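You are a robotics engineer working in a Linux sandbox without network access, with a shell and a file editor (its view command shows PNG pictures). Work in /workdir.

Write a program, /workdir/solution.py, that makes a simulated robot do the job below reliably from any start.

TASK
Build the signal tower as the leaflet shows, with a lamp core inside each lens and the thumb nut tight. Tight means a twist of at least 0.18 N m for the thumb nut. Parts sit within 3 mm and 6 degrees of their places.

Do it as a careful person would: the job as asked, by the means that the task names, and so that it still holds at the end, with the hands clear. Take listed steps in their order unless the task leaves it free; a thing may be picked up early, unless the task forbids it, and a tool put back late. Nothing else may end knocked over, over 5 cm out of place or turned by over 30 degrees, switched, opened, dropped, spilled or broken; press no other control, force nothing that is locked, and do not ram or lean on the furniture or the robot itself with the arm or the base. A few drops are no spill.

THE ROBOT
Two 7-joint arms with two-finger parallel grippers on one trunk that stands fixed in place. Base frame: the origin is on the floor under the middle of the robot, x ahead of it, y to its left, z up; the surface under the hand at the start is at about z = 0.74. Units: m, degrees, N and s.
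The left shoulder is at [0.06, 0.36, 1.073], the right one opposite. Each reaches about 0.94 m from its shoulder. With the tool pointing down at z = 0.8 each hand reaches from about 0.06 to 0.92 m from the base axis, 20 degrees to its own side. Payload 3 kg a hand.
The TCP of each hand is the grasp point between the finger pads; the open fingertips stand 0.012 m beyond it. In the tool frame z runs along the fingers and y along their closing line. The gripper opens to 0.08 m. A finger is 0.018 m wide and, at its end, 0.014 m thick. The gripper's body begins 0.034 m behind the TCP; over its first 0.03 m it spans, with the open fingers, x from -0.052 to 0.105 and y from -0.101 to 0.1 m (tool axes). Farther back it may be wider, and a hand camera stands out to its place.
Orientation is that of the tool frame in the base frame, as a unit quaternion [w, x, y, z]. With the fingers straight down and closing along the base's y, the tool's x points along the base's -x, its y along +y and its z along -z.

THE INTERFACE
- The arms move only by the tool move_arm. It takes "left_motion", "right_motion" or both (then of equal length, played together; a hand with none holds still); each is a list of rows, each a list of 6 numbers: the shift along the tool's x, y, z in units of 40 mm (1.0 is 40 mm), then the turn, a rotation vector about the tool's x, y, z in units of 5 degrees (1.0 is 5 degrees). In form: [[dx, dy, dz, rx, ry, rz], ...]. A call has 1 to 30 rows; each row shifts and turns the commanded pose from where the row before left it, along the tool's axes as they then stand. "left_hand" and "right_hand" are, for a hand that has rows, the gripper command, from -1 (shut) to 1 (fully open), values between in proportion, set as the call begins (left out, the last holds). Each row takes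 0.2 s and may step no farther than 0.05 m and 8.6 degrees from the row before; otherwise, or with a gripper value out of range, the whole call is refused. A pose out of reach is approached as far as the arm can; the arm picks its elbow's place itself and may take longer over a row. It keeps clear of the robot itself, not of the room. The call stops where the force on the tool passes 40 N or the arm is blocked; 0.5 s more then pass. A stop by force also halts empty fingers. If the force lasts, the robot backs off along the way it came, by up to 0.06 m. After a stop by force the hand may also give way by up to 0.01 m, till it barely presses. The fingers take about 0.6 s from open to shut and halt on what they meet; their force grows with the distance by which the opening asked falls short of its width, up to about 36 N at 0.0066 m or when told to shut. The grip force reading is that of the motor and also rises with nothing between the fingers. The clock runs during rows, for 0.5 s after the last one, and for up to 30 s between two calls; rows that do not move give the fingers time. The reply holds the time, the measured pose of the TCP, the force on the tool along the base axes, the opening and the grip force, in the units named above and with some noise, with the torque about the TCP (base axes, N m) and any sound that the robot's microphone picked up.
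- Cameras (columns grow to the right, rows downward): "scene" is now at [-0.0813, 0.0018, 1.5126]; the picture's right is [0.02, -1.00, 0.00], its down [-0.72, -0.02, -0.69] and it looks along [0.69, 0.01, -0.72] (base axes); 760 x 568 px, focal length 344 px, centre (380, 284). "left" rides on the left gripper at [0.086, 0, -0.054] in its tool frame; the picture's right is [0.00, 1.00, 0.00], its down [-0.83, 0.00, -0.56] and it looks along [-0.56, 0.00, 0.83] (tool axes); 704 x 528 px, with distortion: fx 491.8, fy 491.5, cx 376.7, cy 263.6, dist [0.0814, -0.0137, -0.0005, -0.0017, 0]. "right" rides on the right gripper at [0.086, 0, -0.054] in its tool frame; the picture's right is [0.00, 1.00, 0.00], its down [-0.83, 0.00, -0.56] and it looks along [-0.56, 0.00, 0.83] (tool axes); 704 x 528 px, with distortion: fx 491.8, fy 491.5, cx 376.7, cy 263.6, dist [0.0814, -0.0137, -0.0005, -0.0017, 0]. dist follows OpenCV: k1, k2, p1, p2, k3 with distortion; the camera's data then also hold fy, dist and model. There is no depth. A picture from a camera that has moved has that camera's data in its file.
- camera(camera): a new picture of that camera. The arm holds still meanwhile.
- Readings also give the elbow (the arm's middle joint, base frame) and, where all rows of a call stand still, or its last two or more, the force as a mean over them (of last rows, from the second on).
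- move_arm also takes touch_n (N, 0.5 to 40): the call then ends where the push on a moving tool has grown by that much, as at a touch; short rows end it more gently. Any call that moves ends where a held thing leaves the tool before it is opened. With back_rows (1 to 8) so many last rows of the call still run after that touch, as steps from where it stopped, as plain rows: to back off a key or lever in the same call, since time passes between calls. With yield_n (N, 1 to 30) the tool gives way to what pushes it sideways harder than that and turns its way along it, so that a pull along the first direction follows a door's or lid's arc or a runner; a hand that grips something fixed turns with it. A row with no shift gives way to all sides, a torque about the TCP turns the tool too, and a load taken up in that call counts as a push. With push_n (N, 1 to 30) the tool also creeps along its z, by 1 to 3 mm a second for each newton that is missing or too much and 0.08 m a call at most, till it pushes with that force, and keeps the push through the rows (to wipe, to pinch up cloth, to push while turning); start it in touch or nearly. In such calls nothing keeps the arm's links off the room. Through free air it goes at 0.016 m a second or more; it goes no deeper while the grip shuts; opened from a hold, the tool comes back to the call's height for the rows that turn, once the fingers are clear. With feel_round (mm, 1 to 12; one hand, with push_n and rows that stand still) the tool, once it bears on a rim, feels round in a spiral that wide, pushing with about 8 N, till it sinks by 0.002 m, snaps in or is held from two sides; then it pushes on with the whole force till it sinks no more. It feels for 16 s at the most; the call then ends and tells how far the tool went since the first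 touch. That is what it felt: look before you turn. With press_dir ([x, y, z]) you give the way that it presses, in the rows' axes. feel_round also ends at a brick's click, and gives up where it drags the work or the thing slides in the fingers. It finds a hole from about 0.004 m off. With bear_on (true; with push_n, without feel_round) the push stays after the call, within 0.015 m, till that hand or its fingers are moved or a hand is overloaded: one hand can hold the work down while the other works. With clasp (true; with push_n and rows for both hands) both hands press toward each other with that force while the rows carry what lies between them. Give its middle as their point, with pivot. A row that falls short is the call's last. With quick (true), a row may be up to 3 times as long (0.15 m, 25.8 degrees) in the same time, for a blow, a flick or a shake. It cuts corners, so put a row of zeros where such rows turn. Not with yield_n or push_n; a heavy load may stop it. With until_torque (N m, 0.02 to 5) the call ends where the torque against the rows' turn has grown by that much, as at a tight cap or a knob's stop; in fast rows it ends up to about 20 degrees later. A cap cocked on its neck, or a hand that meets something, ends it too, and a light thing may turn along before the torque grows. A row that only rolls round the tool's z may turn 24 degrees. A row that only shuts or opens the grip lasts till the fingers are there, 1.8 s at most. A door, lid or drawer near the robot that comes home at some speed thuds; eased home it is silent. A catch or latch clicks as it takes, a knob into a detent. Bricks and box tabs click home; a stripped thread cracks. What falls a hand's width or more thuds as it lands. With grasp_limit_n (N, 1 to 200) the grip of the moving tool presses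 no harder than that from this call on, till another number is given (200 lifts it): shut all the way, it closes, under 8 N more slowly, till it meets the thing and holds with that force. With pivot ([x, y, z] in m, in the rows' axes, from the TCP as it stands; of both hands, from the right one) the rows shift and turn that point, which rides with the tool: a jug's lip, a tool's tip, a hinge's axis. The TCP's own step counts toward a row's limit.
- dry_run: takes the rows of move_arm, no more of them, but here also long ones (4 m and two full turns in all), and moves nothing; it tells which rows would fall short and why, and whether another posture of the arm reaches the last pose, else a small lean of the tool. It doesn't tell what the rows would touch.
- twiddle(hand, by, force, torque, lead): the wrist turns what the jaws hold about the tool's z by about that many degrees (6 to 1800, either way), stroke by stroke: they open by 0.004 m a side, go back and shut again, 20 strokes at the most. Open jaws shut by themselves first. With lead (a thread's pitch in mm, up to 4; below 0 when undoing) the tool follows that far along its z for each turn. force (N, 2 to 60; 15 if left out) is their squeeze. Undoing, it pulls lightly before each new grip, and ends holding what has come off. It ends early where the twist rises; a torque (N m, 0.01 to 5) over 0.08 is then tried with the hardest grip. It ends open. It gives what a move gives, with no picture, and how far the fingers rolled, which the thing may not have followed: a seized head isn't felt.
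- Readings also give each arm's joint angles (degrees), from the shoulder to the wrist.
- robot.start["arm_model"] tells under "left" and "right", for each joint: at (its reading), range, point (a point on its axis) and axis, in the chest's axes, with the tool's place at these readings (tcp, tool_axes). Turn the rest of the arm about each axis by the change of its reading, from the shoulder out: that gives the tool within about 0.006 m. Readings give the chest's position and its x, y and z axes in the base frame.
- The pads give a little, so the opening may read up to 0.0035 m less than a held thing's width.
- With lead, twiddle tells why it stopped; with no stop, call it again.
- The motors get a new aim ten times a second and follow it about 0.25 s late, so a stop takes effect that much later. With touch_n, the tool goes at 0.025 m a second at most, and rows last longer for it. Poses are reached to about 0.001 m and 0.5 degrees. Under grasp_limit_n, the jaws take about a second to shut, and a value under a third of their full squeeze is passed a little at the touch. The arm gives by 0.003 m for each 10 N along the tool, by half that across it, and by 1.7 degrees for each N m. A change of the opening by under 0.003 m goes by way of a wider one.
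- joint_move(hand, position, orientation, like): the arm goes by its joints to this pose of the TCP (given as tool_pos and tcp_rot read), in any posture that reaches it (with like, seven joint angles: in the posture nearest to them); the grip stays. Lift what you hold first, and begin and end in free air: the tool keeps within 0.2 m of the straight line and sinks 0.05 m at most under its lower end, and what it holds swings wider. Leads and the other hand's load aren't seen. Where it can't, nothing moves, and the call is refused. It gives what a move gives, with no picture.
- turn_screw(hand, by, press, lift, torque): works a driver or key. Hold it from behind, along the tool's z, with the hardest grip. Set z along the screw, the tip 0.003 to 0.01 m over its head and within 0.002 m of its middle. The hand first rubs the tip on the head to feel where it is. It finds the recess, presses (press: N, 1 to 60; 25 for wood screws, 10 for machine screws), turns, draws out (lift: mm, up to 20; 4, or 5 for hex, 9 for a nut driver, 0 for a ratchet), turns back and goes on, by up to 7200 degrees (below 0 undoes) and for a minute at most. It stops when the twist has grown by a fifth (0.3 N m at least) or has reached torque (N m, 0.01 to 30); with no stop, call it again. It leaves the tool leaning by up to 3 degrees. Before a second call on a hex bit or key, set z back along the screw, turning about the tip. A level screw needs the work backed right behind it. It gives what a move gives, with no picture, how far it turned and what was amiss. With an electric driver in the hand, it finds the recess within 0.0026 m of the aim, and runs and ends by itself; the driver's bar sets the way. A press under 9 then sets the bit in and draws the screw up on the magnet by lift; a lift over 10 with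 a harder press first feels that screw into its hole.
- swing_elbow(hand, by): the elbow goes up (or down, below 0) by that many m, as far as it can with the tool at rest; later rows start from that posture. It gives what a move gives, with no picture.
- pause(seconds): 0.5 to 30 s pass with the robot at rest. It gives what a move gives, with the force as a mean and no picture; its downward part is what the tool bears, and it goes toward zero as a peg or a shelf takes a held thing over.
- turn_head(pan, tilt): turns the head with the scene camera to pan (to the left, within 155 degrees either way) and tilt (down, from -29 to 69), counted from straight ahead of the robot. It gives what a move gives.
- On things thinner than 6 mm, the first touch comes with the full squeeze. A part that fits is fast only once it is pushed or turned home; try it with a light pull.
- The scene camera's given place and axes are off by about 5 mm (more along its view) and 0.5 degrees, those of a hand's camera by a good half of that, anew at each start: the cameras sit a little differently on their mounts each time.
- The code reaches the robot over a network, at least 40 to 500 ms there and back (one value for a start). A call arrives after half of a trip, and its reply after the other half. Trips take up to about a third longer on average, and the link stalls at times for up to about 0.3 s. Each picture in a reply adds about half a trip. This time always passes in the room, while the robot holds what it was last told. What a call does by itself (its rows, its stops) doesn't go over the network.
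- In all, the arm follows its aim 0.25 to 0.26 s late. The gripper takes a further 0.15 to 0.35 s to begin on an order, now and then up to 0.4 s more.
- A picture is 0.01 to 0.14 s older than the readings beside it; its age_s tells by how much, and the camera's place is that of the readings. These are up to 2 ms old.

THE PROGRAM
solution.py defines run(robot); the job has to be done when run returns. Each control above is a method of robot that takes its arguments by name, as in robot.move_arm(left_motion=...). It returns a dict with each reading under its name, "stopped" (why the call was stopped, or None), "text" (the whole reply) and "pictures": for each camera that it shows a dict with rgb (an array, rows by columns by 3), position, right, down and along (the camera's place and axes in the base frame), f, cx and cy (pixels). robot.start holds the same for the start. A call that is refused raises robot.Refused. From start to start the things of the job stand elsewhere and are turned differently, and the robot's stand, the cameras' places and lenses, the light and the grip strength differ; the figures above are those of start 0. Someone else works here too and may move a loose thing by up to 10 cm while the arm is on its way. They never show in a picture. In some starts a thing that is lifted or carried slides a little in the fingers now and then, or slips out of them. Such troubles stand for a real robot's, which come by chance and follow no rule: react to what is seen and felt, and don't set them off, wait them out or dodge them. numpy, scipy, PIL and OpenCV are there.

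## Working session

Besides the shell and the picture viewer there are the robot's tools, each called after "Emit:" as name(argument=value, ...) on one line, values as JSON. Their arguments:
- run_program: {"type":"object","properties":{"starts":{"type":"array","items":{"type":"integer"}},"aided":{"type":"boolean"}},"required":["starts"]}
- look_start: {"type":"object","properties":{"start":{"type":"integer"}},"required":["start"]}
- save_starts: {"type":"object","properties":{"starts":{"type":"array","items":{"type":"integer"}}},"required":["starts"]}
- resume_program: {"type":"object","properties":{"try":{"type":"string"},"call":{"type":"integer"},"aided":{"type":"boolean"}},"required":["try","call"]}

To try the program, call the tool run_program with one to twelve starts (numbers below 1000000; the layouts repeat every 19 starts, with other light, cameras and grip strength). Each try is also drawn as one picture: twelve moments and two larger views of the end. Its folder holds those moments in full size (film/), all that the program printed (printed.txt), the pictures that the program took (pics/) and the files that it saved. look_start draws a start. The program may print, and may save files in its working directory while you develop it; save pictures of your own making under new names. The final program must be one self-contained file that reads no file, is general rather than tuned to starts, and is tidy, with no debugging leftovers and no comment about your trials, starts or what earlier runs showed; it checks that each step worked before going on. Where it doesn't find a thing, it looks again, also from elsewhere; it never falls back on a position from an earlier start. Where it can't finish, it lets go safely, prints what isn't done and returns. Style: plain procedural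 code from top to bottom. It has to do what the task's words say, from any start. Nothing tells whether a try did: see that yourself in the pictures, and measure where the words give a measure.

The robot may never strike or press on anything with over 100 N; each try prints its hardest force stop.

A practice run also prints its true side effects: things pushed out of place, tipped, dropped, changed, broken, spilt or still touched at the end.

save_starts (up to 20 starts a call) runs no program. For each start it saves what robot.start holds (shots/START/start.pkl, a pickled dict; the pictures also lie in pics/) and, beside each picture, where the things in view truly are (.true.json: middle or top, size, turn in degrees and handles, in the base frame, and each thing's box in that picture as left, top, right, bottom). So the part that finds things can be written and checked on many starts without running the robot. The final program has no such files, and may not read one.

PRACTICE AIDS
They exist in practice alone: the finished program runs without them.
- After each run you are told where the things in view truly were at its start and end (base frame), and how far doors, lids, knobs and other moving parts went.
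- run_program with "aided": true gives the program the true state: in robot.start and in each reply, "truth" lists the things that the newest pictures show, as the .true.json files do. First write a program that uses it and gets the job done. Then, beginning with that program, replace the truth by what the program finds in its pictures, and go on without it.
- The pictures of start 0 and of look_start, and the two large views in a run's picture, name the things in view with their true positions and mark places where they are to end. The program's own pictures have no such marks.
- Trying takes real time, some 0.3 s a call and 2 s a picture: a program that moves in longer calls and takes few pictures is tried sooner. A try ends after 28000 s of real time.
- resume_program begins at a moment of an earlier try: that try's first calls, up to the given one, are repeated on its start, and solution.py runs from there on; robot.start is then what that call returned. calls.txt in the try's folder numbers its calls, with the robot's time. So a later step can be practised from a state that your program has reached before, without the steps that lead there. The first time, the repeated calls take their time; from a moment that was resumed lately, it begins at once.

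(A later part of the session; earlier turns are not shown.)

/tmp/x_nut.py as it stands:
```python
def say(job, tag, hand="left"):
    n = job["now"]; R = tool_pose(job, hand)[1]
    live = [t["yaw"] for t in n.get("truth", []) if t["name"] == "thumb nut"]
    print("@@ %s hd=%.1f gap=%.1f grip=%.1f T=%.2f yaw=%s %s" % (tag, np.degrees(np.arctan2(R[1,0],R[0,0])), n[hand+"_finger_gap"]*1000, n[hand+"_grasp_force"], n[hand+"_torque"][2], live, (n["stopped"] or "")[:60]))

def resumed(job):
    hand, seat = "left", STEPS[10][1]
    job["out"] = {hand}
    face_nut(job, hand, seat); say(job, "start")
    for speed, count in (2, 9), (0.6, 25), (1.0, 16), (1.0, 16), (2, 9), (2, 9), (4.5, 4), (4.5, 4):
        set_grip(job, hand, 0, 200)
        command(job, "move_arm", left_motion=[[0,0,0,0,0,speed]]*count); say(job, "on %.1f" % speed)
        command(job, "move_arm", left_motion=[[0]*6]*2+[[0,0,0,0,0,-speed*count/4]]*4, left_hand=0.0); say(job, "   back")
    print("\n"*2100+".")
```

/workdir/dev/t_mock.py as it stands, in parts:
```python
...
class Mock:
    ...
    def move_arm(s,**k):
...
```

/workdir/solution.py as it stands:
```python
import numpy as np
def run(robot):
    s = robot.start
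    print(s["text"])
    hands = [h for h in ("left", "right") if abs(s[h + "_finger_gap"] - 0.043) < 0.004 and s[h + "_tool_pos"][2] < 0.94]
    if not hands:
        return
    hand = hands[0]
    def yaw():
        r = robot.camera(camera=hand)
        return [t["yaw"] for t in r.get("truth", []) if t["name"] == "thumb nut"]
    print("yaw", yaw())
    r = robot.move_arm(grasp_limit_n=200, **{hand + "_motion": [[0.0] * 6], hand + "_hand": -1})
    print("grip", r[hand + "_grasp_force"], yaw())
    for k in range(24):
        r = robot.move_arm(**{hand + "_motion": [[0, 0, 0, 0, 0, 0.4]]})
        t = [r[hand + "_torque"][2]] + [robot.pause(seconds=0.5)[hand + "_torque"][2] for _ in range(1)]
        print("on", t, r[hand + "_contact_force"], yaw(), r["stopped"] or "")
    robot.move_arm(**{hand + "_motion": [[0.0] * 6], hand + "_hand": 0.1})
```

```bash
cd /workdir; cp /tmp/sol_028_final.py solution.py; grep -l "^@@" runs/*/printed.txt; cat dev/x_nut.py; for f in $(grep -l "^@@" runs/*/printed.txt); do echo "== $f"; grep "^@@" $f | awk '{printf "%s%s/%s/%s ", substr($2,1,4), $3, $5, $7} END{print ""}' | cut -c1-2600; done | head -c 22000
```

```text
runs/012_start14/printed.txt
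runs/013_start14/printed.txt
runs/014_start14/printed.txt
runs/022_start42/printed.txt
runs/023_start14/printed.txt
runs/023_start42/printed.txt
runs/023_start50/printed.txt
runs/023_start51/printed.txt
runs/023_start52/printed.txt
runs/023_start53/printed.txt
runs/023_start54/printed.txt
runs/023_start55/printed.txt
runs/023_start56/printed.txt
runs/023_start57/printed.txt
runs/023_start58/printed.txt
runs/023_start59/printed.txt
runs/027_start14/printed.txt
runs/027_start2018/printed.txt
runs/027_start42/printed.txt
runs/027_start55/printed.txt
def yaw_now(job, hand, label):
    r = job["robot"].camera(camera=hand)
    y = [t["yaw"] for t in r.get("truth", []) if t["name"] == "thumb nut"]
    print("@@", label, y, "grip", job["now"][hand + "_grasp_force"], "T", job["now"][hand + "_torque"][2])

_roll = roll_tool
def roll_tool(job, hand, degrees, rows=1):
    if rows > 1: yaw_now(job, hand, "before brisk")
    t = _roll(job, hand, degrees, rows)
    if rows > 1: yaw_now(job, hand, "after brisk")
    return t

_wring = wring_nut
def wring_nut(job, hand):
    yaw_now(job, hand, "before wring")
    return _wring(job, hand)

_tighten = tighten_nut
def tighten_nut(job, hand, seat):
    _tighten(job, hand, seat)
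    yaw_now(job, hand, "done")
    at, axes = tool_pose(job, hand)
    _roll(job, hand, 20, 5)
    set_grip(job, hand, 0, 200)
    for k in range(24):
        _roll(job, hand, -3); yaw_now(job, hand, "undo")
    for k in range(34):
        _roll(job, hand, 3); yaw_now(job, hand, "redo")
    set_grip(job, hand, 0.045)

== runs/012_start14/printed.txt
starhd=-167.7/grip=0.1/live=[-123.0] twhd=29.2/grip=0.0/live=[115.0] twagain/gap=39.2/T=0.03 twagain/gap=39.2/T=0.03 griphd=95.1/grip=19.8/live=[113.0] undo0.10/gap=25.1/T=0.14 undo0.14/gap=25.1/T=0.17 undo0.18/gap=25.0/T=0.12 undo0.22/gap=24.8/T=-0.06 undo0.26/gap=24.8/T=-0.06 undo0.30/gap=24.5/T=0.00 do0.10/gap=24.7/T=-0.06 do0.14/gap=24.8/T=-0.08 do0.18/gap=24.6/T=-0.05 do0.22/gap=24.7/T=-0.12 do0.26/gap=24.6/T=-0.09 do0.30/gap=24.9/T=0.11 
== runs/013_start14/printed.txt
starhd=-167.7/grip=0.1/yaw=[-123.0] grip10/gap=25.0/T=-0.03 latehd=-167.7/grip=10.0/yaw=[-123.0] grip16/gap=24.8/T=-0.06 latehd=-167.7/grip=15.6/yaw=[-123.0] grip30/gap=24.7/T=-0.03 latehd=-167.7/grip=20.1/yaw=[-123.0] grip60/gap=25.1/T=0.00 latehd=-167.7/grip=19.6/yaw=[-123.0] grip200/gap=25.1/T=0.03 latehd=-167.7/grip=19.7/yaw=[-123.0] twhd=92.3/grip=0.0/yaw=[140.0] griphd=103.2/grip=20.1/yaw=[140.0] onhd=100.1/grip=20.3/yaw=[140.0] onhd=97.3/grip=20.1/yaw=[140.0] onhd=94.5/grip=20.1/yaw=[139.0] onhd=91.5/grip=19.6/yaw=[137.0] onhd=88.5/grip=20.2/yaw=[134.0] onhd=85.2/grip=20.0/yaw=[131.0] onhd=82.6/grip=20.4/yaw=[128.0] onhd=79.3/grip=20.1/yaw=[125.0] onhd=76.7/grip=20.0/yaw=[123.0] onhd=73.4/grip=19.8/yaw=[120.0] onhd=70.3/grip=19.8/yaw=[116.0] onhd=67.6/grip=19.5/yaw=[114.0] onhd=64.6/grip=19.8/yaw=[111.0] onhd=61.4/grip=20.1/yaw=[108.0] onhd=58.6/grip=20.4/yaw=[105.0] onhd=55.6/grip=19.5/yaw=[102.0] onhd=52.5/grip=19.6/yaw=[99.0] onhd=49.5/grip=19.7/yaw=[98.0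] onhd=46.4/grip=20.0/yaw=[97.0] onhd=43.3/grip=19.9/yaw=[97.0] onhd=40.3/grip=19.7/yaw=[96.0] onhd=37.4/grip=20.0/yaw=[96.0] backhd=40.0/grip=21.0/yaw=[96.0] backhd=43.1/grip=20.1/yaw=[97.0] backhd=46.2/grip=20.2/yaw=[97.0] backhd=49.0/grip=20.2/yaw=[97.0] backhd=52.1/grip=20.0/yaw=[97.0] backhd=54.8/grip=20.1/yaw=[99.0] backhd=57.8/grip=20.1/yaw=[102.0] backhd=60.6/grip=20.1/yaw=[105.0] backhd=63.8/grip=20.0/yaw=[108.0] backhd=66.7/grip=20.2/yaw=[111.0] backhd=69.6/grip=20.0/yaw=[114.0] backhd=73.0/grip=19.9/yaw=[117.0] backhd=76.0/grip=20.3/yaw=[120.0] backhd=78.7/grip=19.6/yaw=[123.0] backhd=82.0/grip=20.3/yaw=[126.0] backhd=85.1/grip=19.8/yaw=[129.0] 
== runs/014_start14/printed.txt
starhd=-167.7/grip=0.1/yaw=[-123.0] on2.0/gap=25.2/T=0.12 backhd=-167.0/grip=0.1/yaw=[147.0] on0.6/gap=24.9/T=0.08 backhd=-167.3/grip=0.2/yaw=[101.0] on1.0/gap=24.8/T=0.06 backhd=-167.6/grip=0.1/yaw=[96.0] on1.0/gap=25.0/T=-0.01 backhd=-167.3/grip=0.0/yaw=[94.0] on2.0/gap=25.1/T=0.16 backhd=-167.5/grip=0.1/yaw=[92.0] on2.0/gap=24.8/T=0.19 backhd=-167.4/grip=0.1/yaw=[90.0] on4.5/gap=25.2/T=-0.04 backhd=-167.5/grip=0.1/yaw=[79.0] on4.5/gap=25.6/T=0.05 backhd=-167.5/grip=0.1/yaw=[77.0] 
== runs/022_start42/printed.txt
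befowring/grip/T done[175.0]/0.0/-0.01 undo[175.0]/22.0/-0.09 undo[175.0]/22.1/-0.15 undo[175.0]/21.9/-0.09 undo[175.0]/21.9/-0.05 undo[175.0]/22.5/-0.05 undo[175.0]/22.1/-0.09 undo[177.0]/22.2/-0.19 undo[-179.0]/21.7/-0.22 undo[-177.0]/22.2/-0.22 undo[-174.0]/22.0/-0.19 undo[-171.0]/21.9/-0.13 undo[-168.0]/22.0/-0.16 undo[-165.0]/21.5/-0.07 undo[-162.0]/21.8/-0.07 undo[-159.0]/21.7/-0.06 undo[-156.0]/22.1/-0.03 undo[-153.0]/21.9/0.01 undo[-150.0]/22.1/0.0 undo[-146.0]/22.3/-0.03 undo[-143.0]/21.9/-0.03 undo[-140.0]/21.3/-0.03 undo[-137.0]/21.8/-0.03 undo[-134.0]/22.3/0.02 undo[-131.0]/21.3/-0.01 undo[-128.0]/21.7/-0.01 undo[-125.0]/22.2/-0.02 undo[-122.0]/22.1/0.0 undo[-119.0]/22.4/0.01 undo[-116.0]/22.7/0.0 undo[-113.0]/21.4/-0.02 redo[-116.0]/21.2/-0.01 redo[-119.0]/22.1/-0.01 redo[-122.0]/22.1/0.0 redo[-125.0]/22.2/-0.01 redo[-128.0]/22.0/0.05 redo[-131.0]/22.2/-0.01 redo[-134.0]/22.0/0.0 redo[-137.0]/22.0/-0.06 redo[-140.0]/21.9/0.03 redo[-143.0]/22.0/-0.01 redo[-146.0]/22.1/0.02 redo[-149.0]/22.0/-0.02 redo[-152.0]/21.8/0.02 redo[-155.0]/21.8/0.01 redo[-158.0]/22.7/0.02 redo[-161.0]/22.3/0.04 redo[-164.0]/22.1/0.11 redo[-166.0]/22.2/0.05 redo[-169.0]/21.9/0.09 redo[-172.0]/22.3/0.14 redo[-175.0]/22.0/0.19 redo[-178.0]/22.0/0.22 redo[180.0]/22.2/0.19 redo[177.0]/22.2/0.22 redo[175.0]/21.5/0.27 redo[175.0]/22.2/0.15 redo[175.0]/22.1/0.24 redo[175.0]/22.7/0.16 redo[175.0]/22.2/0.17 redo[175.0]/21.9/0.13 redo[175.0]/22.4/0.11 redo[175.0]/21.9/0.05 redo[175.0]/22.2/0.01 redo[175.0]/21.7/0.09 redo[175.0]/22.1/0.23 redo[175.0]/22.0/0.24 
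== runs/023_start14/printed.txt
befowring/grip/T befobrisk/grip/T aftebrisk/grip/T befowring/grip/T befobrisk/grip/T aftebrisk/grip/T befowring/grip/T befobrisk/grip/T aftebrisk/grip/T befowring/grip/T befobrisk/grip/T aftebrisk/grip/T done[-1.0]/0.0/0.01 undo[-1.0]/19.5/-0.14 undo[0.0]/19.7/-0.07 undo[0.0]/20.5/-0.04 undo[1.0]/20.3/-0.09 undo[1.0]/19.8/-0.07 undo[1.0]/20.2/-0.04 undo[1.0]/20.1/-0.01 undo[1.0]/20.1/0.01 undo[1.0]/19.9/0.02 undo[1.0]/20.0/-0.07 undo[2.0]/19.9/-0.24 undo[2.0]/19.8/-0.13 undo[3.0]/20.3/-0.12 undo[3.0]/19.9/-0.1 undo[3.0]/20.0/-0.03 undo[3.0]/20.2/-0.03 undo[4.0]/20.2/-0.09 undo[4.0]/20.3/0.0 undo[4.0]/20.3/0.08 undo[4.0]/19.7/0.02 undo[4.0]/19.9/-0.16 undo[4.0]/19.8/-0.2 undo[5.0]/20.0/-0.16 undo[5.0]/20.2/-0.11 redo[6.0]/19.7/-0.03 redo[6.0]/20.4/0.11 redo[5.0]/20.0/0.12 redo[5.0]/19.6/0.18 redo[5.0]/20.5/0.11 redo[4.0]/20.5/0.18 redo[4.0]/19.9/0.18 redo[4.0]/19.6/0.1 redo[4.0]/19.6/0.09 redo[4.0]/20.0/0.03 redo[4.0]/19.6/0.04 redo[4.0]/20.1/-0.04 redo[4.0]/20.0/0.13 redo[3.0]/19.7/0.17 redo[3.0]/20.3/0.2 redo[3.0]/19.6/0.12 redo[3.0]/20.0/0.17 redo[2.0]/20.5/0.11 redo[2.0]/20.4/0.12 redo[2.0]/19.5/0.11 redo[2.0]/20.0/0.05 redo[2.0]/19.8/0.0 redo[2.0]/20.1/-0.08 redo[2.0]/19.7/0.15 redo[2.0]/19.9/0.18 redo[1.0]/20.3/0.16 redo[1.0]/20.2/0.14 redo[1.0]/19.9/0.1 redo[1.0]/20.2/0.11 redo[1.0]/19.7/0.13 redo[1.0]/20.0/0.02 redo[1.0]/20.5/0.02 redo[1.0]/19.5/-0.01 redo[1.0]/19.7/0.17 
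== runs/023_start42/printed.txt
befowring/grip/T befobrisk/grip/T aftebrisk/grip/T befowring/grip/T befobrisk/grip/T aftebrisk/grip/T befowring/grip/T befobrisk/grip/T aftebrisk/grip/T befowring/grip/T befobrisk/grip/T aftebrisk/grip/T done[45.0]/0.0/0.0 undo[46.0]/21.4/-0.11 undo[46.0]/22.1/-0.05 undo[46.0]/22.3/0.02 undo[46.0]/22.0/0.02 undo[46.0]/21.9/-0.13 undo[47.0]/21.9/-0.26 undo[49.0]/22.3/-0.1 undo[52.0]/21.9/-0.29 undo[55.0]/22.3/-0.12 undo[56.0]/21.9/-0.18 undo[57.0]/21.5/-0.18 undo[57.0]/21.8/-0.12 undo[58.0]/21.6/-0.13 undo[58.0]/22.1/-0.1 undo[58.0]/21.9/-0.1 undo[59.0]/22.4/-0.11 undo[59.0]/22.4/-0.09 undo[59.0]/22.0/0.03 undo[59.0]/22.0/-0.03 undo[59.0]/22.3/-0.23 undo[62.0]/22.0/-0.18 undo[65.0]/22.1/-0.19 undo[68.0]/22.0/-0.21 undo[71.0]/21.6/-0.22 redo[70.0]/21.9/0.17 redo[68.0]/22.5/0.09 redo[66.0]/21.5/0.23 redo[63.0]/21.7/0.22 redo[60.0]/22.2/0.22 redo[58.0]/21.8/0.24 redo[57.0]/22.0/0.21 redo[57.0]/21.9/0.18 redo[57.0]/21.5/0.13 redo[56.0]/22.3/0.15 redo[56.0]/22.2/0.15 redo[56.0]/21.9/0.08 redo[56.0]/22.2/0.07 redo[56.0]/22.4/0.02 redo[56.0]/22.1/0.07 redo[56.0]/21.7/0.22 redo[55.0]/22.1/0.24 redo[54.0]/21.9/0.22 redo[54.0]/22.2/0.16 redo[54.0]/22.1/0.19 redo[54.0]/22.4/0.17 redo[53.0]/22.2/0.13 redo[53.0]/21.8/0.16 redo[53.0]/22.3/0.08 redo[53.0]/22.6/0.09 redo[53.0]/22.0/0.11 redo[53.0]/22.2/0.22 redo[52.0]/21.9/0.21 redo[52.0]/22.0/0.26 redo[51.0]/22.3/0.19 redo[51.0]/21.5/0.16 redo[51.0]/22.0/0.15 redo[51.0]/22.1/0.1 redo[51.0]/21.7/0.08 
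== runs/023_start50/printed.txt
befowring/grip/T befobrisk/grip/T aftebrisk/grip/T befowring/grip/T done[141.0]/0.1/0.02 undo[141.0]/37.2/-0.01 undo[142.0]/36.8/-0.2 undo[142.0]/37.2/-0.11 undo[142.0]/37.2/-0.12 undo[143.0]/37.1/-0.13 undo[143.0]/36.6/-0.04 undo[143.0]/36.7/-0.18 undo[144.0]/36.9/-0.26 undo[145.0]/37.2/-0.27 undo[148.0]/37.0/-0.29 undo[151.0]/37.1/-0.3 undo[154.0]/36.8/-0.37 undo[157.0]/36.5/-0.25 undo[160.0]/36.7/-0.27 undo[163.0]/36.7/-0.21 undo[166.0]/36.9/-0.27 undo[169.0]/37.1/-0.27 undo[172.0]/37.1/-0.14 undo[175.0]/37.0/-0.26 undo[178.0]/36.8/-0.16 undo[-179.0]/36.9/-0.06 undo[-176.0]/37.5/-0.05 undo[-173.0]/37.1/-0.19 undo[-170.0]/36.8/-0.09 redo[-170.0]/37.1/0.21 redo[-172.0]/36.8/0.22 redo[-175.0]/37.3/0.2 redo[-177.0]/37.2/0.19 redo[180.0]/37.3/0.2 redo[177.0]/37.2/0.28 redo[175.0]/37.1/0.22 redo[172.0]/36.9/0.22 redo[169.0]/37.1/0.25 redo[167.0]/37.3/0.34 redo[164.0]/37.0/0.32 redo[161.0]/37.0/0.32 redo[158.0]/37.0/0.3 redo[156.0]/37.2/0.28 redo[154.0]/37.1/0.42 redo[153.0]/37.7/0.36 redo[152.0]/37.0/0.34 redo[151.0]/37.2/0.29 redo[151.0]/37.4/0.29 redo[150.0]/37.0/0.15 redo[150.0]/36.5/0.13 redo[150.0]/36.9/0.15 redo[150.0]/37.3/0.08 redo[150.0]/37.3/0.15 redo[149.0]/37.1/0.3 redo[149.0]/37.4/0.39 redo[148.0]/37.3/0.37 redo[147.0]/37.0/0.3 redo[147.0]/37.3/0.27 redo[146.0]/37.2/0.31 redo[145.0]/36.9/0.31 redo[145.0]/36.7/0.14 redo[145.0]/37.2/0.03 redo[145.0]/37.3/0.14 
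== runs/023_start51/printed.txt
befowring/grip/T befobrisk/grip/T aftebrisk/grip/T befowring/grip/T befobrisk/grip/T aftebrisk/grip/T befowring/grip/T befobrisk/grip/T aftebrisk/grip/T befowring/grip/T befobrisk/grip/T aftebrisk/grip/T done[-78.0]/0.1/0.0 undo[-77.0]/26.5/-0.22 undo[-77.0]/25.6/-0.15 undo[-76.0]/26.3/-0.2 undo[-76.0]/26.6/-0.14 undo[-75.0]/25.9/-0.13 undo[-75.0]/26.1/-0.12 undo[-75.0]/25.8/-0.04 undo[-75.0]/26.5/-0.02 undo[-75.0]/26.2/0.03 undo[-75.0]/26.6/-0.05 undo[-74.0]/25.6/-0.11 undo[-74.0]/25.9/-0.32 undo[-73.0]/26.3/-0.16 undo[-73.0]/26.4/-0.15 undo[-72.0]/25.5/-0.1 undo[-72.0]/26.5/-0.15 undo[-72.0]/26.4/-0.09 undo[-72.0]/25.8/-0.1 undo[-71.0]/26.0/-0.03 undo[-71.0]/26.3/-0.02 undo[-71.0]/26.1/-0.12 undo[-71.0]/26.1/-0.21 undo[-70.0]/26.1/-0.25 undo[-69.0]/26.2/-0.13 redo[-69.0]/26.0/0.02 redo[-69.0]/26.1/0.17 redo[-69.0]/25.9/0.27 redo[-70.0]/25.9/0.27 redo[-70.0]/25.9/0.21 redo[-71.0]/26.0/0.2 redo[-71.0]/26.6/0.08 redo[-71.0]/25.6/0.05 redo[-71.0]/26.8/0.02 redo[-71.0]/25.9/0.06 redo[-71.0]/25.9/-0.02 redo[-71.0]/26.0/0.12 redo[-71.0]/26.1/0.17 redo[-72.0]/26.2/0.22 redo[-72.0]/26.1/0.22 redo[-72.0]/26.1/0.2 redo[-73.0]/25.5/0.16 redo[-73.0]/26.0/0.12 redo[-73.0]/26.3/0.15 redo[-73.0]/26.1/0.11 redo[-73.0]/26.1/-0.03 redo[-73.0]/26.2/-0.05 redo[-73.0]/25.9/0.16 redo[-73.0]/26.3/0.24 redo[-74.0]/26.6/0.27 redo[-74.0]/26.2/0.21 redo[-75.0]/26.2/0.18 redo[-75.0]/26.2/0.11 redo[-75.0]/25.6/0.14 redo[-75.0]/26.4/0.1 redo[-75.0]/25.8/0.05 redo[-75.0]/25.7/0.0 redo[-75.0]/25.7/-0.02 redo[-75.0]/25.6/0.23 
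== runs/023_start52/printed.txt
befowring/grip/T befobrisk/grip/T aftebrisk/grip/T befowring/grip/T befobrisk/grip/T aftebrisk/grip/T befowring/grip/T done[-1.0]/0.1/0.01 undo[-1.0]/45.1/-0.24 undo[0.0]/45.1/-0.21 undo[0.0]/45.2/-0.16 undo[1.0]/44.4/-0.13 undo[1.0]/45.2/-0.08 undo[1.0]/44.8/-0.06 undo[1.0]/44.8/-0.01 undo[1.0]/45.6/-0.21 undo[2.0]/45.1/-0.26 undo[4.0]/45.0/-0.34 undo[7.0]/45.0/-0.25 undo[10.0]/45.1/-0.29 undo[12.0]/45.1/-0.24 undo[15.0]/45.1/-0.2 undo[18.0]/44.9/-0.35 undo[21.0]/45.5/-0.17 undo[24.0]/44.8/-0.14 undo[27.0]/45.3/-0.17 undo[30.0]/44.7/-0.19 undo[34.0]/44.7/-0.23 undo[36.0]/45.5/-0.21 undo[39.0]/44.9/-0.22 undo[43.0]/44.8/-0.15 undo[46.0]/45.2/-0.21 redo[46.0]/45.2/0.14 redo[44.0]/45.4/0.2 redo[41.0]/45.2/0.17 redo[38.0]/44.9/0.2 redo[36.0]/44.5/0.28 redo[33.0]/45.2/0.36 redo[30.0]/44.9/0.24 redo[27.0]/45.0/0.27 redo[25.0]/45.1/0.24 redo[22.0]/44.9/0.21 redo[19.0]/44.5/0.35 redo[16.0]/44.8/0.27 redo[14.0]/45.1/0.31 redo[11.0]/44.6/0.29 redo[8.0]/44.5/0.47 redo[6.0]/44.6/0.4 redo[3.0]/44.7/0.48 redo[1.0]/45.2/0.43 redo[1.0]/44.9/0.19 redo[0.0]/44.8/0.34 redo[0.0]/44.2/0.3 redo[-1.0]/44.5/0.21 redo[-1.0]/44.3/0.09 redo[-1.0]/45.3/0.17 redo[-1.0]/44.5/0.1 redo[-1.0]/45.3/0.04 redo[-1.0]/44.5/0.25 redo[-2.0]/44.9/0.35 redo[-3.0]/45.1/0.38 redo[-3.0]/44.9/0.36 redo[-4.0]/44.9/0.39 redo[-4.0]/44.8/0.32 redo[-5.0]/45.0/0.21 redo[-5.0]/44.8/0.19 
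== runs/023_start53/printed.txt
befowring/grip/T befobrisk/grip/T aftebrisk/grip/T befowring/grip/T befobrisk/grip/T aftebrisk/grip/T befowring/grip/T befobrisk/grip/T aftebrisk/grip/T befowring/grip/T befowring/grip/T befobrisk/grip/T aftebrisk/grip/T done[148.0]/0.2/0.0 undo[148.0]/24.3/-0.18 undo[149.0]/23.8/-0.04 undo[149.0]/24.1/-0.03 undo[149.0]/24.5/-0.05 undo[149.0]/23.8/-0.03 undo[149.0]/23.6/-0.27 undo[150.0]/23.4/-0.2 undo[150.0]/24.6/-0.23 undo[151.0]/23.5/-0.24 undo[151.0]/23.8/-0.15 undo[152.0]/24.0/-0.1 undo[152.0]/24.1/-0.12 undo[152.0]/23.6/-0.11 undo[152.0]/23.8/-0.05 undo[152.0]/23.9/0.1 undo[153.0]/23.9/-0.05 undo[153.0]/24.7/-0.18 undo[153.0]/24.0/-0.2 undo[154.0]/24.2/-0.21 undo[155.0]/23.4/-0.11 undo[155.0]/23.8/-0.2 undo[155.0]/23.6/-0.11 undo[156.0]/24.1/-0.2 undo[156.0]/24.6/0.0 redo[156.0]/24.0/0.15 redo[156.0]/23.9/0.12 redo[156.0]/24.7/0.07 redo[156.0]/23.7/0.04 redo[156.0]/24.4/-0.03 redo[156.0]/24.6/0.17 redo[155.0]/24.6/0.29 redo[155.0]/23.9/0.3 redo[154.0]/24.4/0.2 redo[154.0]/23.7/0.16 redo[154.0]/23.6/0.16 redo[153.0]/24.3/0.19 redo[153.0]/24.0/0.14 redo[153.0]/24.1/0.12 redo[153.0]/24.1/0.06 redo[153.0]/23.8/0.03 redo[153.0]/24.2/0.2 redo[153.0]/23.9/0.25 redo[152.0]/23.9/0.18 redo[152.0]/23.3/0.22 redo[151.0]/24.1/0.19 redo[151.0]/24.2/0.13 redo[151.0]/24.1/0.2 redo[151.0]/23.6/0.11 redo[151.0]/23.9/0.11 redo[151.0]/24.2/0.04 redo[151.0]/24.3/0.05 redo[151.0]/24.3/0.21 redo[150.0]/24.3/0.27 redo[150.0]/23.5/0.2 redo[149.0]/23.7/0.2 redo[149.0]/23.7/0.17 redo[149.0]/23.6/0.17 redo[149.0]/23.2/0.09 
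== runs/023_start54/printed.txt
befowring/grip/T befobrisk/grip/T aftebrisk/grip/T befowring/grip/T befobrisk/grip/T aftebrisk/grip/T befowring/grip/T befobrisk/grip/T aftebrisk/grip/T done[59.0]/0.1/-0.01 undo[59.0]/23.6/-0.08 undo[59.0]/23.8/-0.06 undo[60.0]/23.5/-0.08 undo[60.0]/24.1/-0.04 undo[60.0]/24.1/0.07 undo[60.0]/23.9/-0.13 undo[60.0]/23.5/-0.22 undo[61.0]/23.8/-0.18 undo[61.0]/24.0/-0.1 undo[62.0]/24.3/-0.11 undo[62.0]/24.3/-0.13 undo[62.0]/24.2/-0.12 undo[63.0]/23.9/-0.11 undo[63.0]/24.7/-0.06 undo[63.0]/24.2/-0.01 undo[63.0]/23.8/0.01 undo[63.0]/24.1/-0.05 undo[63.0]/23.7/-0.22 undo[65.0]/24.3/-0.2 undo[65.0]/24.2/-0.17 undo[66.0]/23.9/-0.2 undo[66.0]/23.2/-0.07 undo[67.0]/23.8/-0.07 undo[67.0]/24.2/-0.13 redo[67.0]/24.3/0.11 redo[67.0]/24.1/0.05 redo[67.0]/23.9/0.04 redo[67.0]/24.0/0.01 redo[67.0]/23.9/0.05 redo[67.0]/24.2/0.19 redo[66.0]/24.2/0.17 redo[66.0]/24.1/0.15 redo[65.0]/23.6/0.2 redo[65.0]/24.4/0.07 redo[65.0]/24.4/0.09 redo[65.0]/23.9/0.07 redo[65.0]/24.0/0.07 redo[65.0]/24.0/-0.01 redo[65.0]/24.0/-0.01 redo[65.0]/24.0/0.12 redo[65.0]/23.7/0.2 redo[64.0]/23.4/0.18 redo[64.0]/24.1/0.21 redo[63.0]/23.9/0.12 redo[63.0]/24.2/0.17 redo[63.0]/23.7/0.09 redo[63.0]/23.9/0.06 redo[63.0]/24.1/0.01 redo[63.0]/23.6/0.06 redo[63.0]/24.0/0.04 redo[63.0]/24.1/0.13 redo[62.0]/24.1/0.24 redo[62.0]/24.0/0.19 redo[62.0]/23.8/0.17 redo[61.0]/24.0/0.21 redo[61.0]/23.7/0.12 redo[61.0]/23.9/0.08 redo[61.0]/24.1/0.08 
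== runs/023_start55/printed.txt
befowring/grip/T befobrisk/grip/T aftebrisk/grip/T befowring/grip/T befobrisk/grip/T aftebrisk/grip/T befowring/grip/T befobrisk/grip/T aftebrisk/grip/T befowring/grip/T befobrisk/grip/T aftebrisk/grip/T done[60.0]/0.0/-0.01 undo[60.0]/21.1/-0.06 undo[60.0]/21.2/-0.04 undo[60.0]/20.8/-0.07 undo[60.0]/19.5/0.01 undo[60.0]/19.6/-0.13 undo[61.0]/19.5/-0.22 undo[61.0]/20.0/-0.16 undo[61.0]/20.5/-0.11 undo[62.0]/20.2/-0.12 undo[62.0]/20.8/-0.12 undo[63.0]/20.9/-0.08 undo[63.0]/21.1/-0.11 undo[63.0]/20.5/-0.07 undo[63.0]/19.7/-0.03 undo[63.0]/20.2/0.04 undo[63.0]/19.3/-0.04 undo[63.0]/19.4/-0.14 undo[64.0]/20.1/-0.2 undo[65.0]/20.7/-0.21 undo[65.0]/21.0/-0.14 undo[65.0]/20.9/-0.1 undo[66.0]/21.4/-0.17 undo[66.0]/20.8/-0.13 undo[66.0]/20.8/-0.06 redo[66.0]/21.0/0.13 redo[66.0]/20.9/0.07 redo[66.0]/21.4/0.07 redo[66.0]/20.5/0.07 redo[66.0]/19.7/0.05 redo[66.0]/19.8/0.01 redo[65.0]/19.9/0.12 redo[65.0]/19.8/0.19 redo[65.0]/20.2/0.19 redo[64.0]/20.9/0.17 redo[64.0]/20.4/0.15 redo[64.0]/21.3/0.11 redo[64.0]/21.3/0.1 redo[64.0]/20.8/0.16 redo[64.0]/20.9/0.03 redo[64.0]/20.0/0.0 redo[64.0]/19.0/-0.08 redo[64.0]/19.6/0.17 redo[63.0]/20.5/0.18 redo[63.0]/20.5/0.15 redo[63.0]/20.9/0.17 redo[63.0]/20.7/0.08 redo[63.0]/20.9/0.1 redo[63.0]/20.8/0.08 redo[63.0]/20.8/0.03 redo[63.0]/20.4/-0.04 redo[63.0]/20.2/-0.05 redo[63.0]/19.6/0.1 redo[62.0]/19.5/0.2 redo[62.0]/19.7/0.16 redo[62.0]/20.3/0.14 redo[62.0]/20.7/0.14 redo[61.0]/20.3/0.17 redo[61.0]/21.4/0.08 
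== runs/023_start56/printed.txt
befowring/grip/T befobrisk/grip/T aftebrisk/grip/T befowring/grip/T done[76.0]/0.1/0.01 undo[76.0]/33.8/-0.24 undo[77.0]/34.5/-0.28 undo[78.0]/33.9/-0.25 undo[78.0]/33.7/-0.12 undo[79.0]/34.5/-0.12 undo[79.0]/33.8/-0.11 undo[80.0]/33.8/-0.07 undo[80.0]/34.2/-0.09 undo[80.0]/34.6/-0.06 undo[80.0]/34.3/-0.22 undo[81.0]/33.9/-0.22 undo[83.0]/34.4/-0.34 undo[86.0]/33.9/-0.29 undo[89.0]/34.0/-0.33 undo[91.0]/34.2/-0.13 undo[94.0]/34.3/-0.26 undo[97.0]/34.4/-0.25 undo[101.0]/33.3/-0.16 undo[103.0]/33.7/-0.19 undo[106.0]/34.0/-0.22 undo[109.0]/34.0/-0.17 undo[112.0]/33.7/-0.11 undo[116.0]/33.4/-0.1 undo[119.0]/33.8/-0.14 redo[118.0]/34.8/0.1 redo[117.0]/33.9/0.2 redo[115.0]/34.2/0.3 redo[112.0]/33.9/0.2 redo[109.0]/34.0/0.24 redo[106.0]/34.4/0.31 redo[103.0]/34.4/0.26 redo[101.0]/34.0/0.21 redo[98.0]/34.1/0.29 redo[95.0]/33.8/0.35 redo[93.0]/34.1/0.28 redo[90.0]/33.7/0.34 redo[87.0]/33.5/0.29 redo[87.0]/34.2/0.28 redo[86.0]/34.3/0.33 redo[85.0]/34.5/0.23 redo[85.0]/34.4/0.26 redo[85.0]/33.6/0.19 redo[84.0]/33.9/0.15 redo[84.0]/34.1/0.12 redo[84.0]/34.7/0.03 redo[84.0]/34.0/0.1 redo[84.0]/33.9/0.23 redo[83.0]/34.3/0.42 redo[82.0]/33.7/0.38 redo[82.0]/34.0/0.23 redo[81.0]/33.7/0.28 redo[81.0]/34.2/0.3 redo[80.0]/34.0/0.21 redo[80.0]/33.5/0.15 redo[80.0]/34.2/0.18 redo[80.0]/34.1/0.13 redo[80.0]/33.9/-0.02 redo[80.0]/33.8/0.19 
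== runs/023_start57/printed.txt
befowring/grip/T befobrisk/grip/T aftebrisk/grip/T befowring/grip/T done[-52.0]/0.0/0.0 undo[-52.0]/45.4/-0.19 undo[-51.0]/45.1/-0.23 undo[-51.0]/44.7/-0.19 undo[-51.0]/45.5/-0.18 undo[-50.0]/45.1/-0.12 undo[-50.0]/44.8/-0.03 undo[-50.0]/44.6/-0.17 undo[-50.0]/45.0/-0.28 undo[-49.0]/44.9/-0.39 undo[-46.0]/44.6/-0.38 undo[-44.0]/44.9/-0.29 undo[-41.0]/45.0/-0.36 undo[-37.0]/45.0/-0.2 undo[-35.0]/45.2/-0.4 undo[-32.0]/45.2/-0.35 undo[-29.0]/44.4/-0.38 undo[-26.0]/44.9/-0.26 undo[-23.0]/45.0/-0.32 undo[-20.0]/45.3/-0.17 undo[-17.0]/44.9/-0.14 undo[-14.0]/45.2/-0.17 undo[-11.0]/44.8/-0.24 undo[-7.0]/45.2/-0.09 undo[-4.0]/45.1/-0.1 redo[-5.0]/45.0/0.2 redo[-6.0]/44.3/0.11 redo[-9.0]/44.6/0.22 redo[-11.0]/45.2/0.23 redo[-14.0]/44.8/0.22 redo[-17.0]/44.7/0.25 redo[-19.0]/45.5/0.25 redo[-22.0]/45.6/0.23 redo[-25.0]/44.8/0.37 redo[-28.0]/45.1/0.35 redo[-30.0]/45.1/0.39 redo[-33.0]/44.5/0.35 redo[-36.0]/45.1/0.43 redo[-38.0]/45.1/0.37 redo[-40.0]/44.8/0.41 redo[-42.0]/44.9/0.43 redo[-43.0]/45.7/0.34 redo[-43.0]/44.8/0.3 redo[-44.0]/45.6/0.33 redo[-44.0]/45.3/0.18 redo[-44.0]/45.0/0.22 redo[-45.0]/45.0/0.13 redo[-45.0]/44.5/0.08 redo[-45.0]/45.3/0.13 redo[-45.0]/45.3/0.24 redo[-45.0]/45.4/0.44 redo[-46.0]/45.2/0.41 redo[-47.0]/45.2/0.37 redo[-47.0]/44.9/0.36 redo[-48.0]/44.9/0.32 redo[-48.0]/45.3/0.29 redo[-48.0]/45.2/0.19 redo[-48.0]/45.1/0.19 redo[-48.0]/45.2/0.05 
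== runs/023_start58/printed.txt
befowring/grip/T befobrisk/grip/T aftebrisk/grip/T befowring/grip/T befobrisk/grip/T aftebrisk/grip/T befowring/grip/T befobrisk/grip/T aftebrisk/grip/T done[156.0]/0.1/-0.01 undo[157.0]/19.9/-0.14 undo[158.0]/19.9/-0.29 undo[158.0]/20.6/-0.13 undo[159.0]/20.0/-0.16 undo[159.0]/20.3/-0.15 undo[160.0]/20.2/-0.05 undo[160.0]/19.9/-0.08 undo[160.0]/20.5/-0.07 undo[160.0]/20.3/-0.11 undo[160.0]/20.3/-0.06 undo[160.0]/20.0/0.02 undo[160.0]/19.8/-0.06 undo[161.0]/20.0/-0.19 undo[164.0]/20.4/-0.25 undo[167.0]/20.0/-0.17 undo[170.0]/20.5/-0.16 undo[172.0]/20.3/-0.17 undo[175.0]/20.1/-0.09 undo[178.0]/20.0/-0.13 undo[-179.0]/19.7/-0.1 undo[-175.0]/19.9/-0.09 undo[-173.0]/20.2/-0.11 undo[-169.0]/20.0/-0.13 undo[-167.0]/20.2/-0.19 redo[-167.0]/19.5/0.14 redo[-169.0]/20.0/0.14 redo[-172.0]/20.0/0.17 redo[-175.0]/20.3/0.12 redo[-178.0]/20.0/0.17 redo[179.0]/20.4/0.2 redo[177.0]/20.0/0.19 redo[174.0]/20.5/0.19 redo[171.0]/20.0/0.19 redo[168.0]/19.4/0.12 redo[168.0]/20.0/0.09 redo[167.0]/20.0/0.14 redo[167.0]/19.9/0.08 redo[167.0]/20.4/0.06 redo[167.0]/19.8/0.07 redo[167.0]/19.9/0.11 redo[167.0]/20.5/0.06 redo[167.0]/20.5/0.04 redo[167.0]/19.8/0.0 redo[167.0]/19.7/0.18 redo[166.0]/20.2/0.17 redo[166.0]/20.0/0.14 redo[165.0]/20.1/0.19 redo[165.0]/19.9/0.13 redo[165.0]/20.0/0.07 redo[165.0]/20.1/0.08 redo[165.0]/19.7/0.05 redo[165.0]/19.7/0.05 redo[165.0]/19.7/0.02 redo[165.0]/20.1/0.06 redo[164.0]/20.1/0.18 redo[164.0]/20.5/0.21 redo[163.0]/19.7/0.16 redo[163.0]/19.9/0.18 
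== runs/023_start59/printed.txt
befowring/grip/T befobrisk/grip/T aftebrisk/grip/T befowring/grip/T done[117.0]/0.1/0.0 undo[118.0]/42.4/-0.2 undo[118.0]/43.4/-0.2 undo[119.0]/42.6/-0.06 undo[119.0]/42.7/-0.05 undo[119.0]/42.9/0.07 undo[119.0]/43.1/-0.12 undo[120.0]/43.0/-0.26 undo[122.0]/43.0/-0.26 undo[125.0]/42.9/-0.23 undo[127.0]/42.3/-0.32 undo[130.0]/43.4/-0.14 undo[133.0]/43.2/-0.16 undo[136.0]/43.0/-0.24 undo[139.0]/42.7/-0.15 undo[142.0]/43.1/-0.19 undo[145.0]/42.7/-0.22 undo[148.0]/43.3/-0.18 undo[151.0]/43.1/-0.21 undo[154.0]/42.9/-0.1 undo[157.0]/42.7/-0.12 undo[160.0]/42.7/-0.1 undo[164.0]/42.7/-0.11 undo[166.0]/42.6/-0.19 undo[169.0]/43.2/-0.07 redo[169.0]/42.9/0.19 redo[166.0]/42.8/0.2 redo[164.0]/43.0/0.2 redo[161.0]/43.0/0.21 redo[158.0]/42.8/0.16 redo[155.0]/42.4/0.14 redo[152.0]/42.9/0.25 redo[149.0]/42.9/0.18 redo[147.0]/43.1/0.23 redo[144.0]/42.9/0.36 redo[141.0]/43.2/0.25 redo[138.0]/43.2/0.28 redo[136.0]/43.9/0.21 redo[133.0]/43.4/0.38 redo[130.0]/43.0/0.3 redo[127.0]/42.9/0.34 redo[125.0]/42.5/0.4 redo[122.0]/42.8/0.36 redo[119.0]/42.7/0.4 redo[117.0]/43.5/0.38 redo[115.0]/43.0/0.38 redo[114.0]/43.5/0.29 redo[113.0]/43.5/0.29 redo[113.0]/42.9/0.28 redo[113.0]/42.9/0.23 redo[112.0]/43.1/0.17 redo[112.0]/43.3/0.14 redo[112.0]/43.3/0.07 redo[112.0]/43.2/0.06 redo[112.0]/43.2/0.22 redo[112.0]/42.8/0.31 redo[111.0]/42.8/0.35 redo[110.0]/42.5/0.33 redo[110.0]/43.6/0.3 
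== runs/027_start14/printed.txt
wrin[51.0]/0.1/0.02 wrin[25.0]/0.0/0.02 wrin[21.0]/0.0/0.01 wrin[16.0]/0.1/0.02 done[13.0]/0.0/-0.01 grip[13.0]/19.7/0.02 long[10.0]/19.9/0.2 grip[10.0]/19.5/-0.04 refurow/steps/than quic[7.0]/20.1/0
```

```bash
cd /workdir; cat > dev/p_undo.py <<'EOF'
import numpy as np
def run(robot):
    s = robot.start
    hands = [h for h in ("left", "right") if abs(s[h + "_finger_gap"] - 0.043) < 0.004 and s[h + "_tool_pos"][2] < 0.95]
    if not hands:
        print(s["text"]); return
    hand = hands[0]
    print(hand, s[hand + "_tool_pos"])
    def yaw():
        r = robot.camera(camera=hand)
        return [t["yaw"] for t in r.get("truth", []) if t["name"] == "thumb nut"][0]
    def roll(d, n=1):
        return robot.move_arm(**{hand + "_motion": [[0, 0, 0, 0, 0, d / 5]] * n})
    y0 = yaw()
    short = lambda: (yaw() - y0 + 180) % 360 - 180
    r = robot.move_arm(grasp_limit_n=200, **{hand + "_motion": [[0.0] * 6], hand + "_hand": -1})
    print("left at", y0, "grip", r[hand + "_grasp_force"])
    undone = []
    for k in range(24):
        roll(-20, 2)
        undone.append(short())
        robot.move_arm(**{hand + "_motion": [[0.0] * 6], hand + "_hand": 0.08})
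        if undone[-1] > 55:
            break
        roll(20, 2)
        robot.move_arm(**{hand + "_motion": [[0.0] * 6], hand + "_hand": -1})
    print("undone", undone)
    robot.move_arm(**{hand + "_motion": [[0.0] * 6], hand + "_hand": -1})
    out = []
    for k in range(int(undone[-1] / 2.8) + 6):
        r = roll(3)
        out.append("%d:%.2f" % (short(), r[hand + "_torque"][2]))
    print("degrees short of where it was left : twist", " ".join(out))
    robot.move_arm(**{hand + "_motion": [[0.0] * 6], hand + "_hand": 0.1})
EOF
cp dev/p_undo.py solution.py; for s in 3002 3004 3009; do tail -11 runs/028_start$s/calls.txt | tr '\n' ';'; echo; done
```

```text
391 864.5 s move_arm;392 865.5 s move_arm;393 867.0 s move_arm;394 868.4 s move_arm;395 868.7 s camera;396 872.8 s move_arm;397 874.1 s move_arm;398 874.5 s camera;399 875.8 s move_arm;400 877.0 s move_arm;401 881.5 s move_arm;
364 766.6 s move_arm;365 767.4 s move_arm;366 768.7 s move_arm;367 770.3 s move_arm;368 770.5 s camera;369 774.3 s move_arm;370 775.4 s move_arm;371 775.5 s camera;372 776.6 s move_arm;373 777.6 s move_arm;374 781.8 s move_arm;
467 1093.6 s move_arm;468 1095.8 s move_arm;469 1096.2 s camera;470 1100.3 s move_arm;471 1101.5 s move_arm;472 1102.8 s move_arm;473 1104.0 s move_arm;474 1104.3 s camera;475 1105.6 s move_arm;476 1106.8 s move_arm;477 1111.2 s move_arm;
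```

Emit:
resume_program(try="028_start3007", call=446, aided=true)

```text
start 3007: the program ran to its end; ended at 1242 s after 140 calls; force stops 0; side effects: none; picture: runs/031_start3007/film.png
truly, at the start (base frame, m): lamp core middle [0.611, -0.039, 0.752], turned -33.0 degrees; green lens middle [0.69, -0.055, 0.755], turned -58.0 degrees; divider disc middle [0.524, -0.178, 0.747], turned 27.0 degrees; lamp core middle [0.729, 0.046, 0.752], turned -65.0 degrees; orange lens middle [0.521, 0.232, 0.755], turned -13.0 degrees; divider disc middle [0.522, 0.065, 0.747], turned 61.0 degrees; lamp core middle [0.709, 0.184, 0.752], turned -116.0 degrees; red lens middle [0.612, -0.262, 0.755], turned -39.0 degrees; buzzer middle [0.638, -0.146, 0.752], turned -88.0 degrees; top cover middle [0.874, 0.285, 0.747], turned -106.0 degrees; thumb nut middle [0.68, 0.117, 0.748], turned 69.0 degrees; leaflet middle [0.869, 0.025, 0.883], turned -90.0 degrees
truly, at the end (base frame, m): green lens middle [0.648, 0.025, 0.79], turned -38.0 degrees; divider disc middle [0.648, 0.025, 0.846], turned 48.0 degrees; orange lens middle [0.648, 0.025, 0.828], turned 133.0 degrees; divider disc middle [0.648, 0.025, 0.809], turned 40.0 degrees; red lens middle [0.648, 0.025, 0.865], turned 128.0 degrees; buzzer middle [0.648, 0.025, 0.89], turned -77.0 degrees; top cover middle [0.647, 0.025, 0.909], turned 117.0 degrees; thumb nut middle [0.648, 0.025, 0.924], turned -11.0 degrees; leaflet middle [0.87, 0.023, 0.883], turned -90.0 degrees; grey t-shirt middle [0.515, -0.592, 0.75]; black plug middle [0.683, 0.417, 0.747], turned -90.0 degrees
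left [0.6475, 0.0238, 0.9393]
left at -16.0 grip 22.5
undone [0.0, 1.0, 1.0, 1.0, 2.0, 2.0, 2.0, 2.0, 2.0, 3.0, 3.0, 3.0, 4.0, 4.0, 4.0, 5.0, 5.0, 5.0, 6.0, 6.0, 6.0, 7.0, 7.0, 7.0]
degrees short of where it was left : twist 7:-0.01 7:0.09 7:0.16 7:0.20 6:0.15 6:0.18 6:0.15 5:0.13
```

```bash
cd /workdir; sed -i 's/range(24)/range(10)/; s#2.8) + 6#2.8) + 22#' dev/p_undo.py; cp dev/p_undo.py solution.py
```

```text
(no output)
```

Emit:
resume_program(try="028_start3002", call=396, aided=true)

```text
start 3002: the program ran to its end; ended at 949 s after 100 calls; force stops 0; side effects: none; picture: runs/032_start3002/film.png
truly, at the start (base frame, m): lamp core middle [0.744, -0.081, 0.752], turned -97.0 degrees; green lens middle [0.742, -0.179, 0.755], turned -166.0 degrees; divider disc middle [0.516, -0.022, 0.747], turned 69.0 degrees; lamp core middle [0.683, 0.151, 0.752], turned -84.0 degrees; orange lens middle [0.6, 0.247, 0.755], turned 71.0 degrees; divider disc middle [0.608, 0.356, 0.747], turned 28.0 degrees; lamp core middle [0.7, -0.115, 0.752], turned 169.0 degrees; red lens middle [0.563, 0.131, 0.755], turned -158.0 degrees; buzzer middle [0.567, -0.239, 0.752], turned -88.0 degrees; top cover middle [0.742, 0.351, 0.747], turned -153.0 degrees; thumb nut middle [0.749, 0.004, 0.748], turned 0.0 degrees; leaflet middle [0.869, 0.075, 0.883], turned -90.0 degrees; grey t-shirt middle [0.515, -0.542, 0.75]
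truly, at the end (base frame, m): lamp core middle [0.647, 0.075, 0.79], turned -23.0 degrees; green lens middle [0.648, 0.076, 0.79], turned -106.0 degrees; divider disc middle [0.648, 0.075, 0.809], turned 142.0 degrees; lamp core middle [0.648, 0.075, 0.866], turned -72.0 degrees; orange lens middle [0.648, 0.075, 0.828], turned -180.0 degrees; divider disc middle [0.648, 0.075, 0.847], turned -31.0 degrees; lamp core middle [0.7, -0.115, 0.752], turned 169.0 degrees; red lens middle [0.563, 0.131, 0.755], turned -158.0 degrees; buzzer middle [0.567, -0.239, 0.752], turned -88.0 degrees; top cover middle [0.742, 0.351, 0.747], turned -153.0 degrees; thumb nut middle [0.648, 0.075, 0.924], turned 80.0 degrees; leaflet middle [0.869, 0.075, 0.883], turned -90.0 degrees; black lead middle [0.571, 0.494, 0.743]; white lead middle [0.571, 0.602, 0.743]; black plug middle [0.683, 0.467, 0.747], turned -90.0 degrees
right [0.6462, 0.0757, 0.9323]
left at 80.0 grip 20.4
undone [30.0, 63.0]
degrees short of where it was left : twist 60:0.03 56:-0.01 54:-0.01 51:0.02 48:0.00 44:0.02 41:0.00 38:0.02 35:0.03 32:0.02 29:0.00 26:0.02 23:0.05 20:0.07 17:0.09 15:0.13 12:0.21 9:0.20 7:0.26 4:0.19 1:0.20 0:0.26 0:0.17 0:0.06 0:0.09 0:0.10 0:0.07 0:0.04 0:-0.06 0:-0.01 0:0.27 0:0.21 0:0.16 0:0.20 0:0.10 0:0.09 0:0.08 0:0.01 0:0.01 0:0.01 0:0.23 0:0.22 0:0.18 0:0.10
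```

Emit:
resume_program(try="028_start3004", call=369, aided=true)

```text
start 3004: the program ran to its end; ended at 603 s after 0 calls; force stops 0; side effects: none; picture: runs/033_start3004/film.png
truly, at the start (base frame, m): lamp core middle [0.523, 0.021, 0.752], turned 130.0 degrees; green lens middle [0.735, -0.26, 0.755], turned -19.0 degrees; divider disc middle [0.543, -0.256, 0.747], turned -81.0 degrees; lamp core middle [0.57, -0.19, 0.752], turned -31.0 degrees; orange lens middle [0.601, 0.274, 0.755], turned 5.0 degrees; divider disc middle [0.725, 0.194, 0.747], turned 40.0 degrees; lamp core middle [0.738, 0.028, 0.752], turned 44.0 degrees; red lens middle [0.724, -0.175, 0.755], turned 25.0 degrees; buzzer middle [0.664, 0.09, 0.752], turned 164.0 degrees; top cover middle [0.577, -0.091, 0.747], turned -74.0 degrees; thumb nut middle [0.588, -0.35, 0.748], turned -95.0 degrees
truly, at the end (base frame, m): lamp core middle [0.649, -0.025, 0.827], turned 100.0 degrees; green lens middle [0.648, -0.025, 0.79], turned -158.0 degrees; divider disc middle [0.649, -0.026, 0.847], turned -33.0 degrees; lamp core middle [0.649, -0.025, 0.79], turned -26.0 degrees; orange lens middle [0.648, -0.025, 0.828], turned 175.0 degrees; divider disc middle [0.648, -0.025, 0.809], turned 10.0 degrees; lamp core middle [0.648, -0.025, 0.865], turned -25.0 degrees; red lens middle [0.724, -0.175, 0.755], turned 25.0 degrees; buzzer middle [0.647, -0.025, 0.889], turned 153.0 degrees; top cover middle [0.648, -0.024, 0.909], turned -54.0 degrees; thumb nut middle [0.588, -0.35, 0.748], turned -95.0 degrees; leaflet middle [0.869, -0.025, 0.883], turned -90.0 degrees; black lead middle [0.571, 0.394, 0.743]; white lead middle [0.571, 0.502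, 0.743]; black plug middle [0.683, 0.421, 0.747], turned -90.0 degrees; white plug middle [0.683, 0.475, 0.747], turned -90.0 degrees
time: 602.6
left_tool_pos: [0.4459, 0.4462, 1.0751]
left_tcp_rot: [-0.001, -0.003, 1.0, -0.006]
left_contact_force: [-0.3, 0.9, -0.1]
left_torque: [-0.02, 0.01, 0.02]
left_finger_gap: 0.068
left_grasp_force: 0.1
left_joint angles: [-128.5, 49.7, 125.3, 142.3, -39.2, 75.8, 20.8]
left_elbow: [-0.0177, 0.5654, 1.3127]
right_tool_pos: [0.6453, -0.0235, 0.9863]
right_tcp_rot: [0.0, 0.71, 0.704, 0.002]
right_contact_force: [0.2, -0.4, -1.2]
right_torque: [-0.03, -0.01, -0.01]
right_finger_gap: 0.0433
right_grasp_force: 0.0
right_joint angles: [-24.4, 82.9, 98.7, 89.0, -83.1, 98.6, -203.9]
right_elbow: [0.3802, -0.4136, 1.1243]
right joints allow a turn about the tool's z of: [340.0, 0.0]
chest position: [-0.0, -0.0001, 1.073]
chest axes: [[1.0, 0.0, 0.0], [0.0, 1.0, 0.0001], [0.0, -0.0001, 1.0]]
head pan, tilt: [5.5, 53.0]
```

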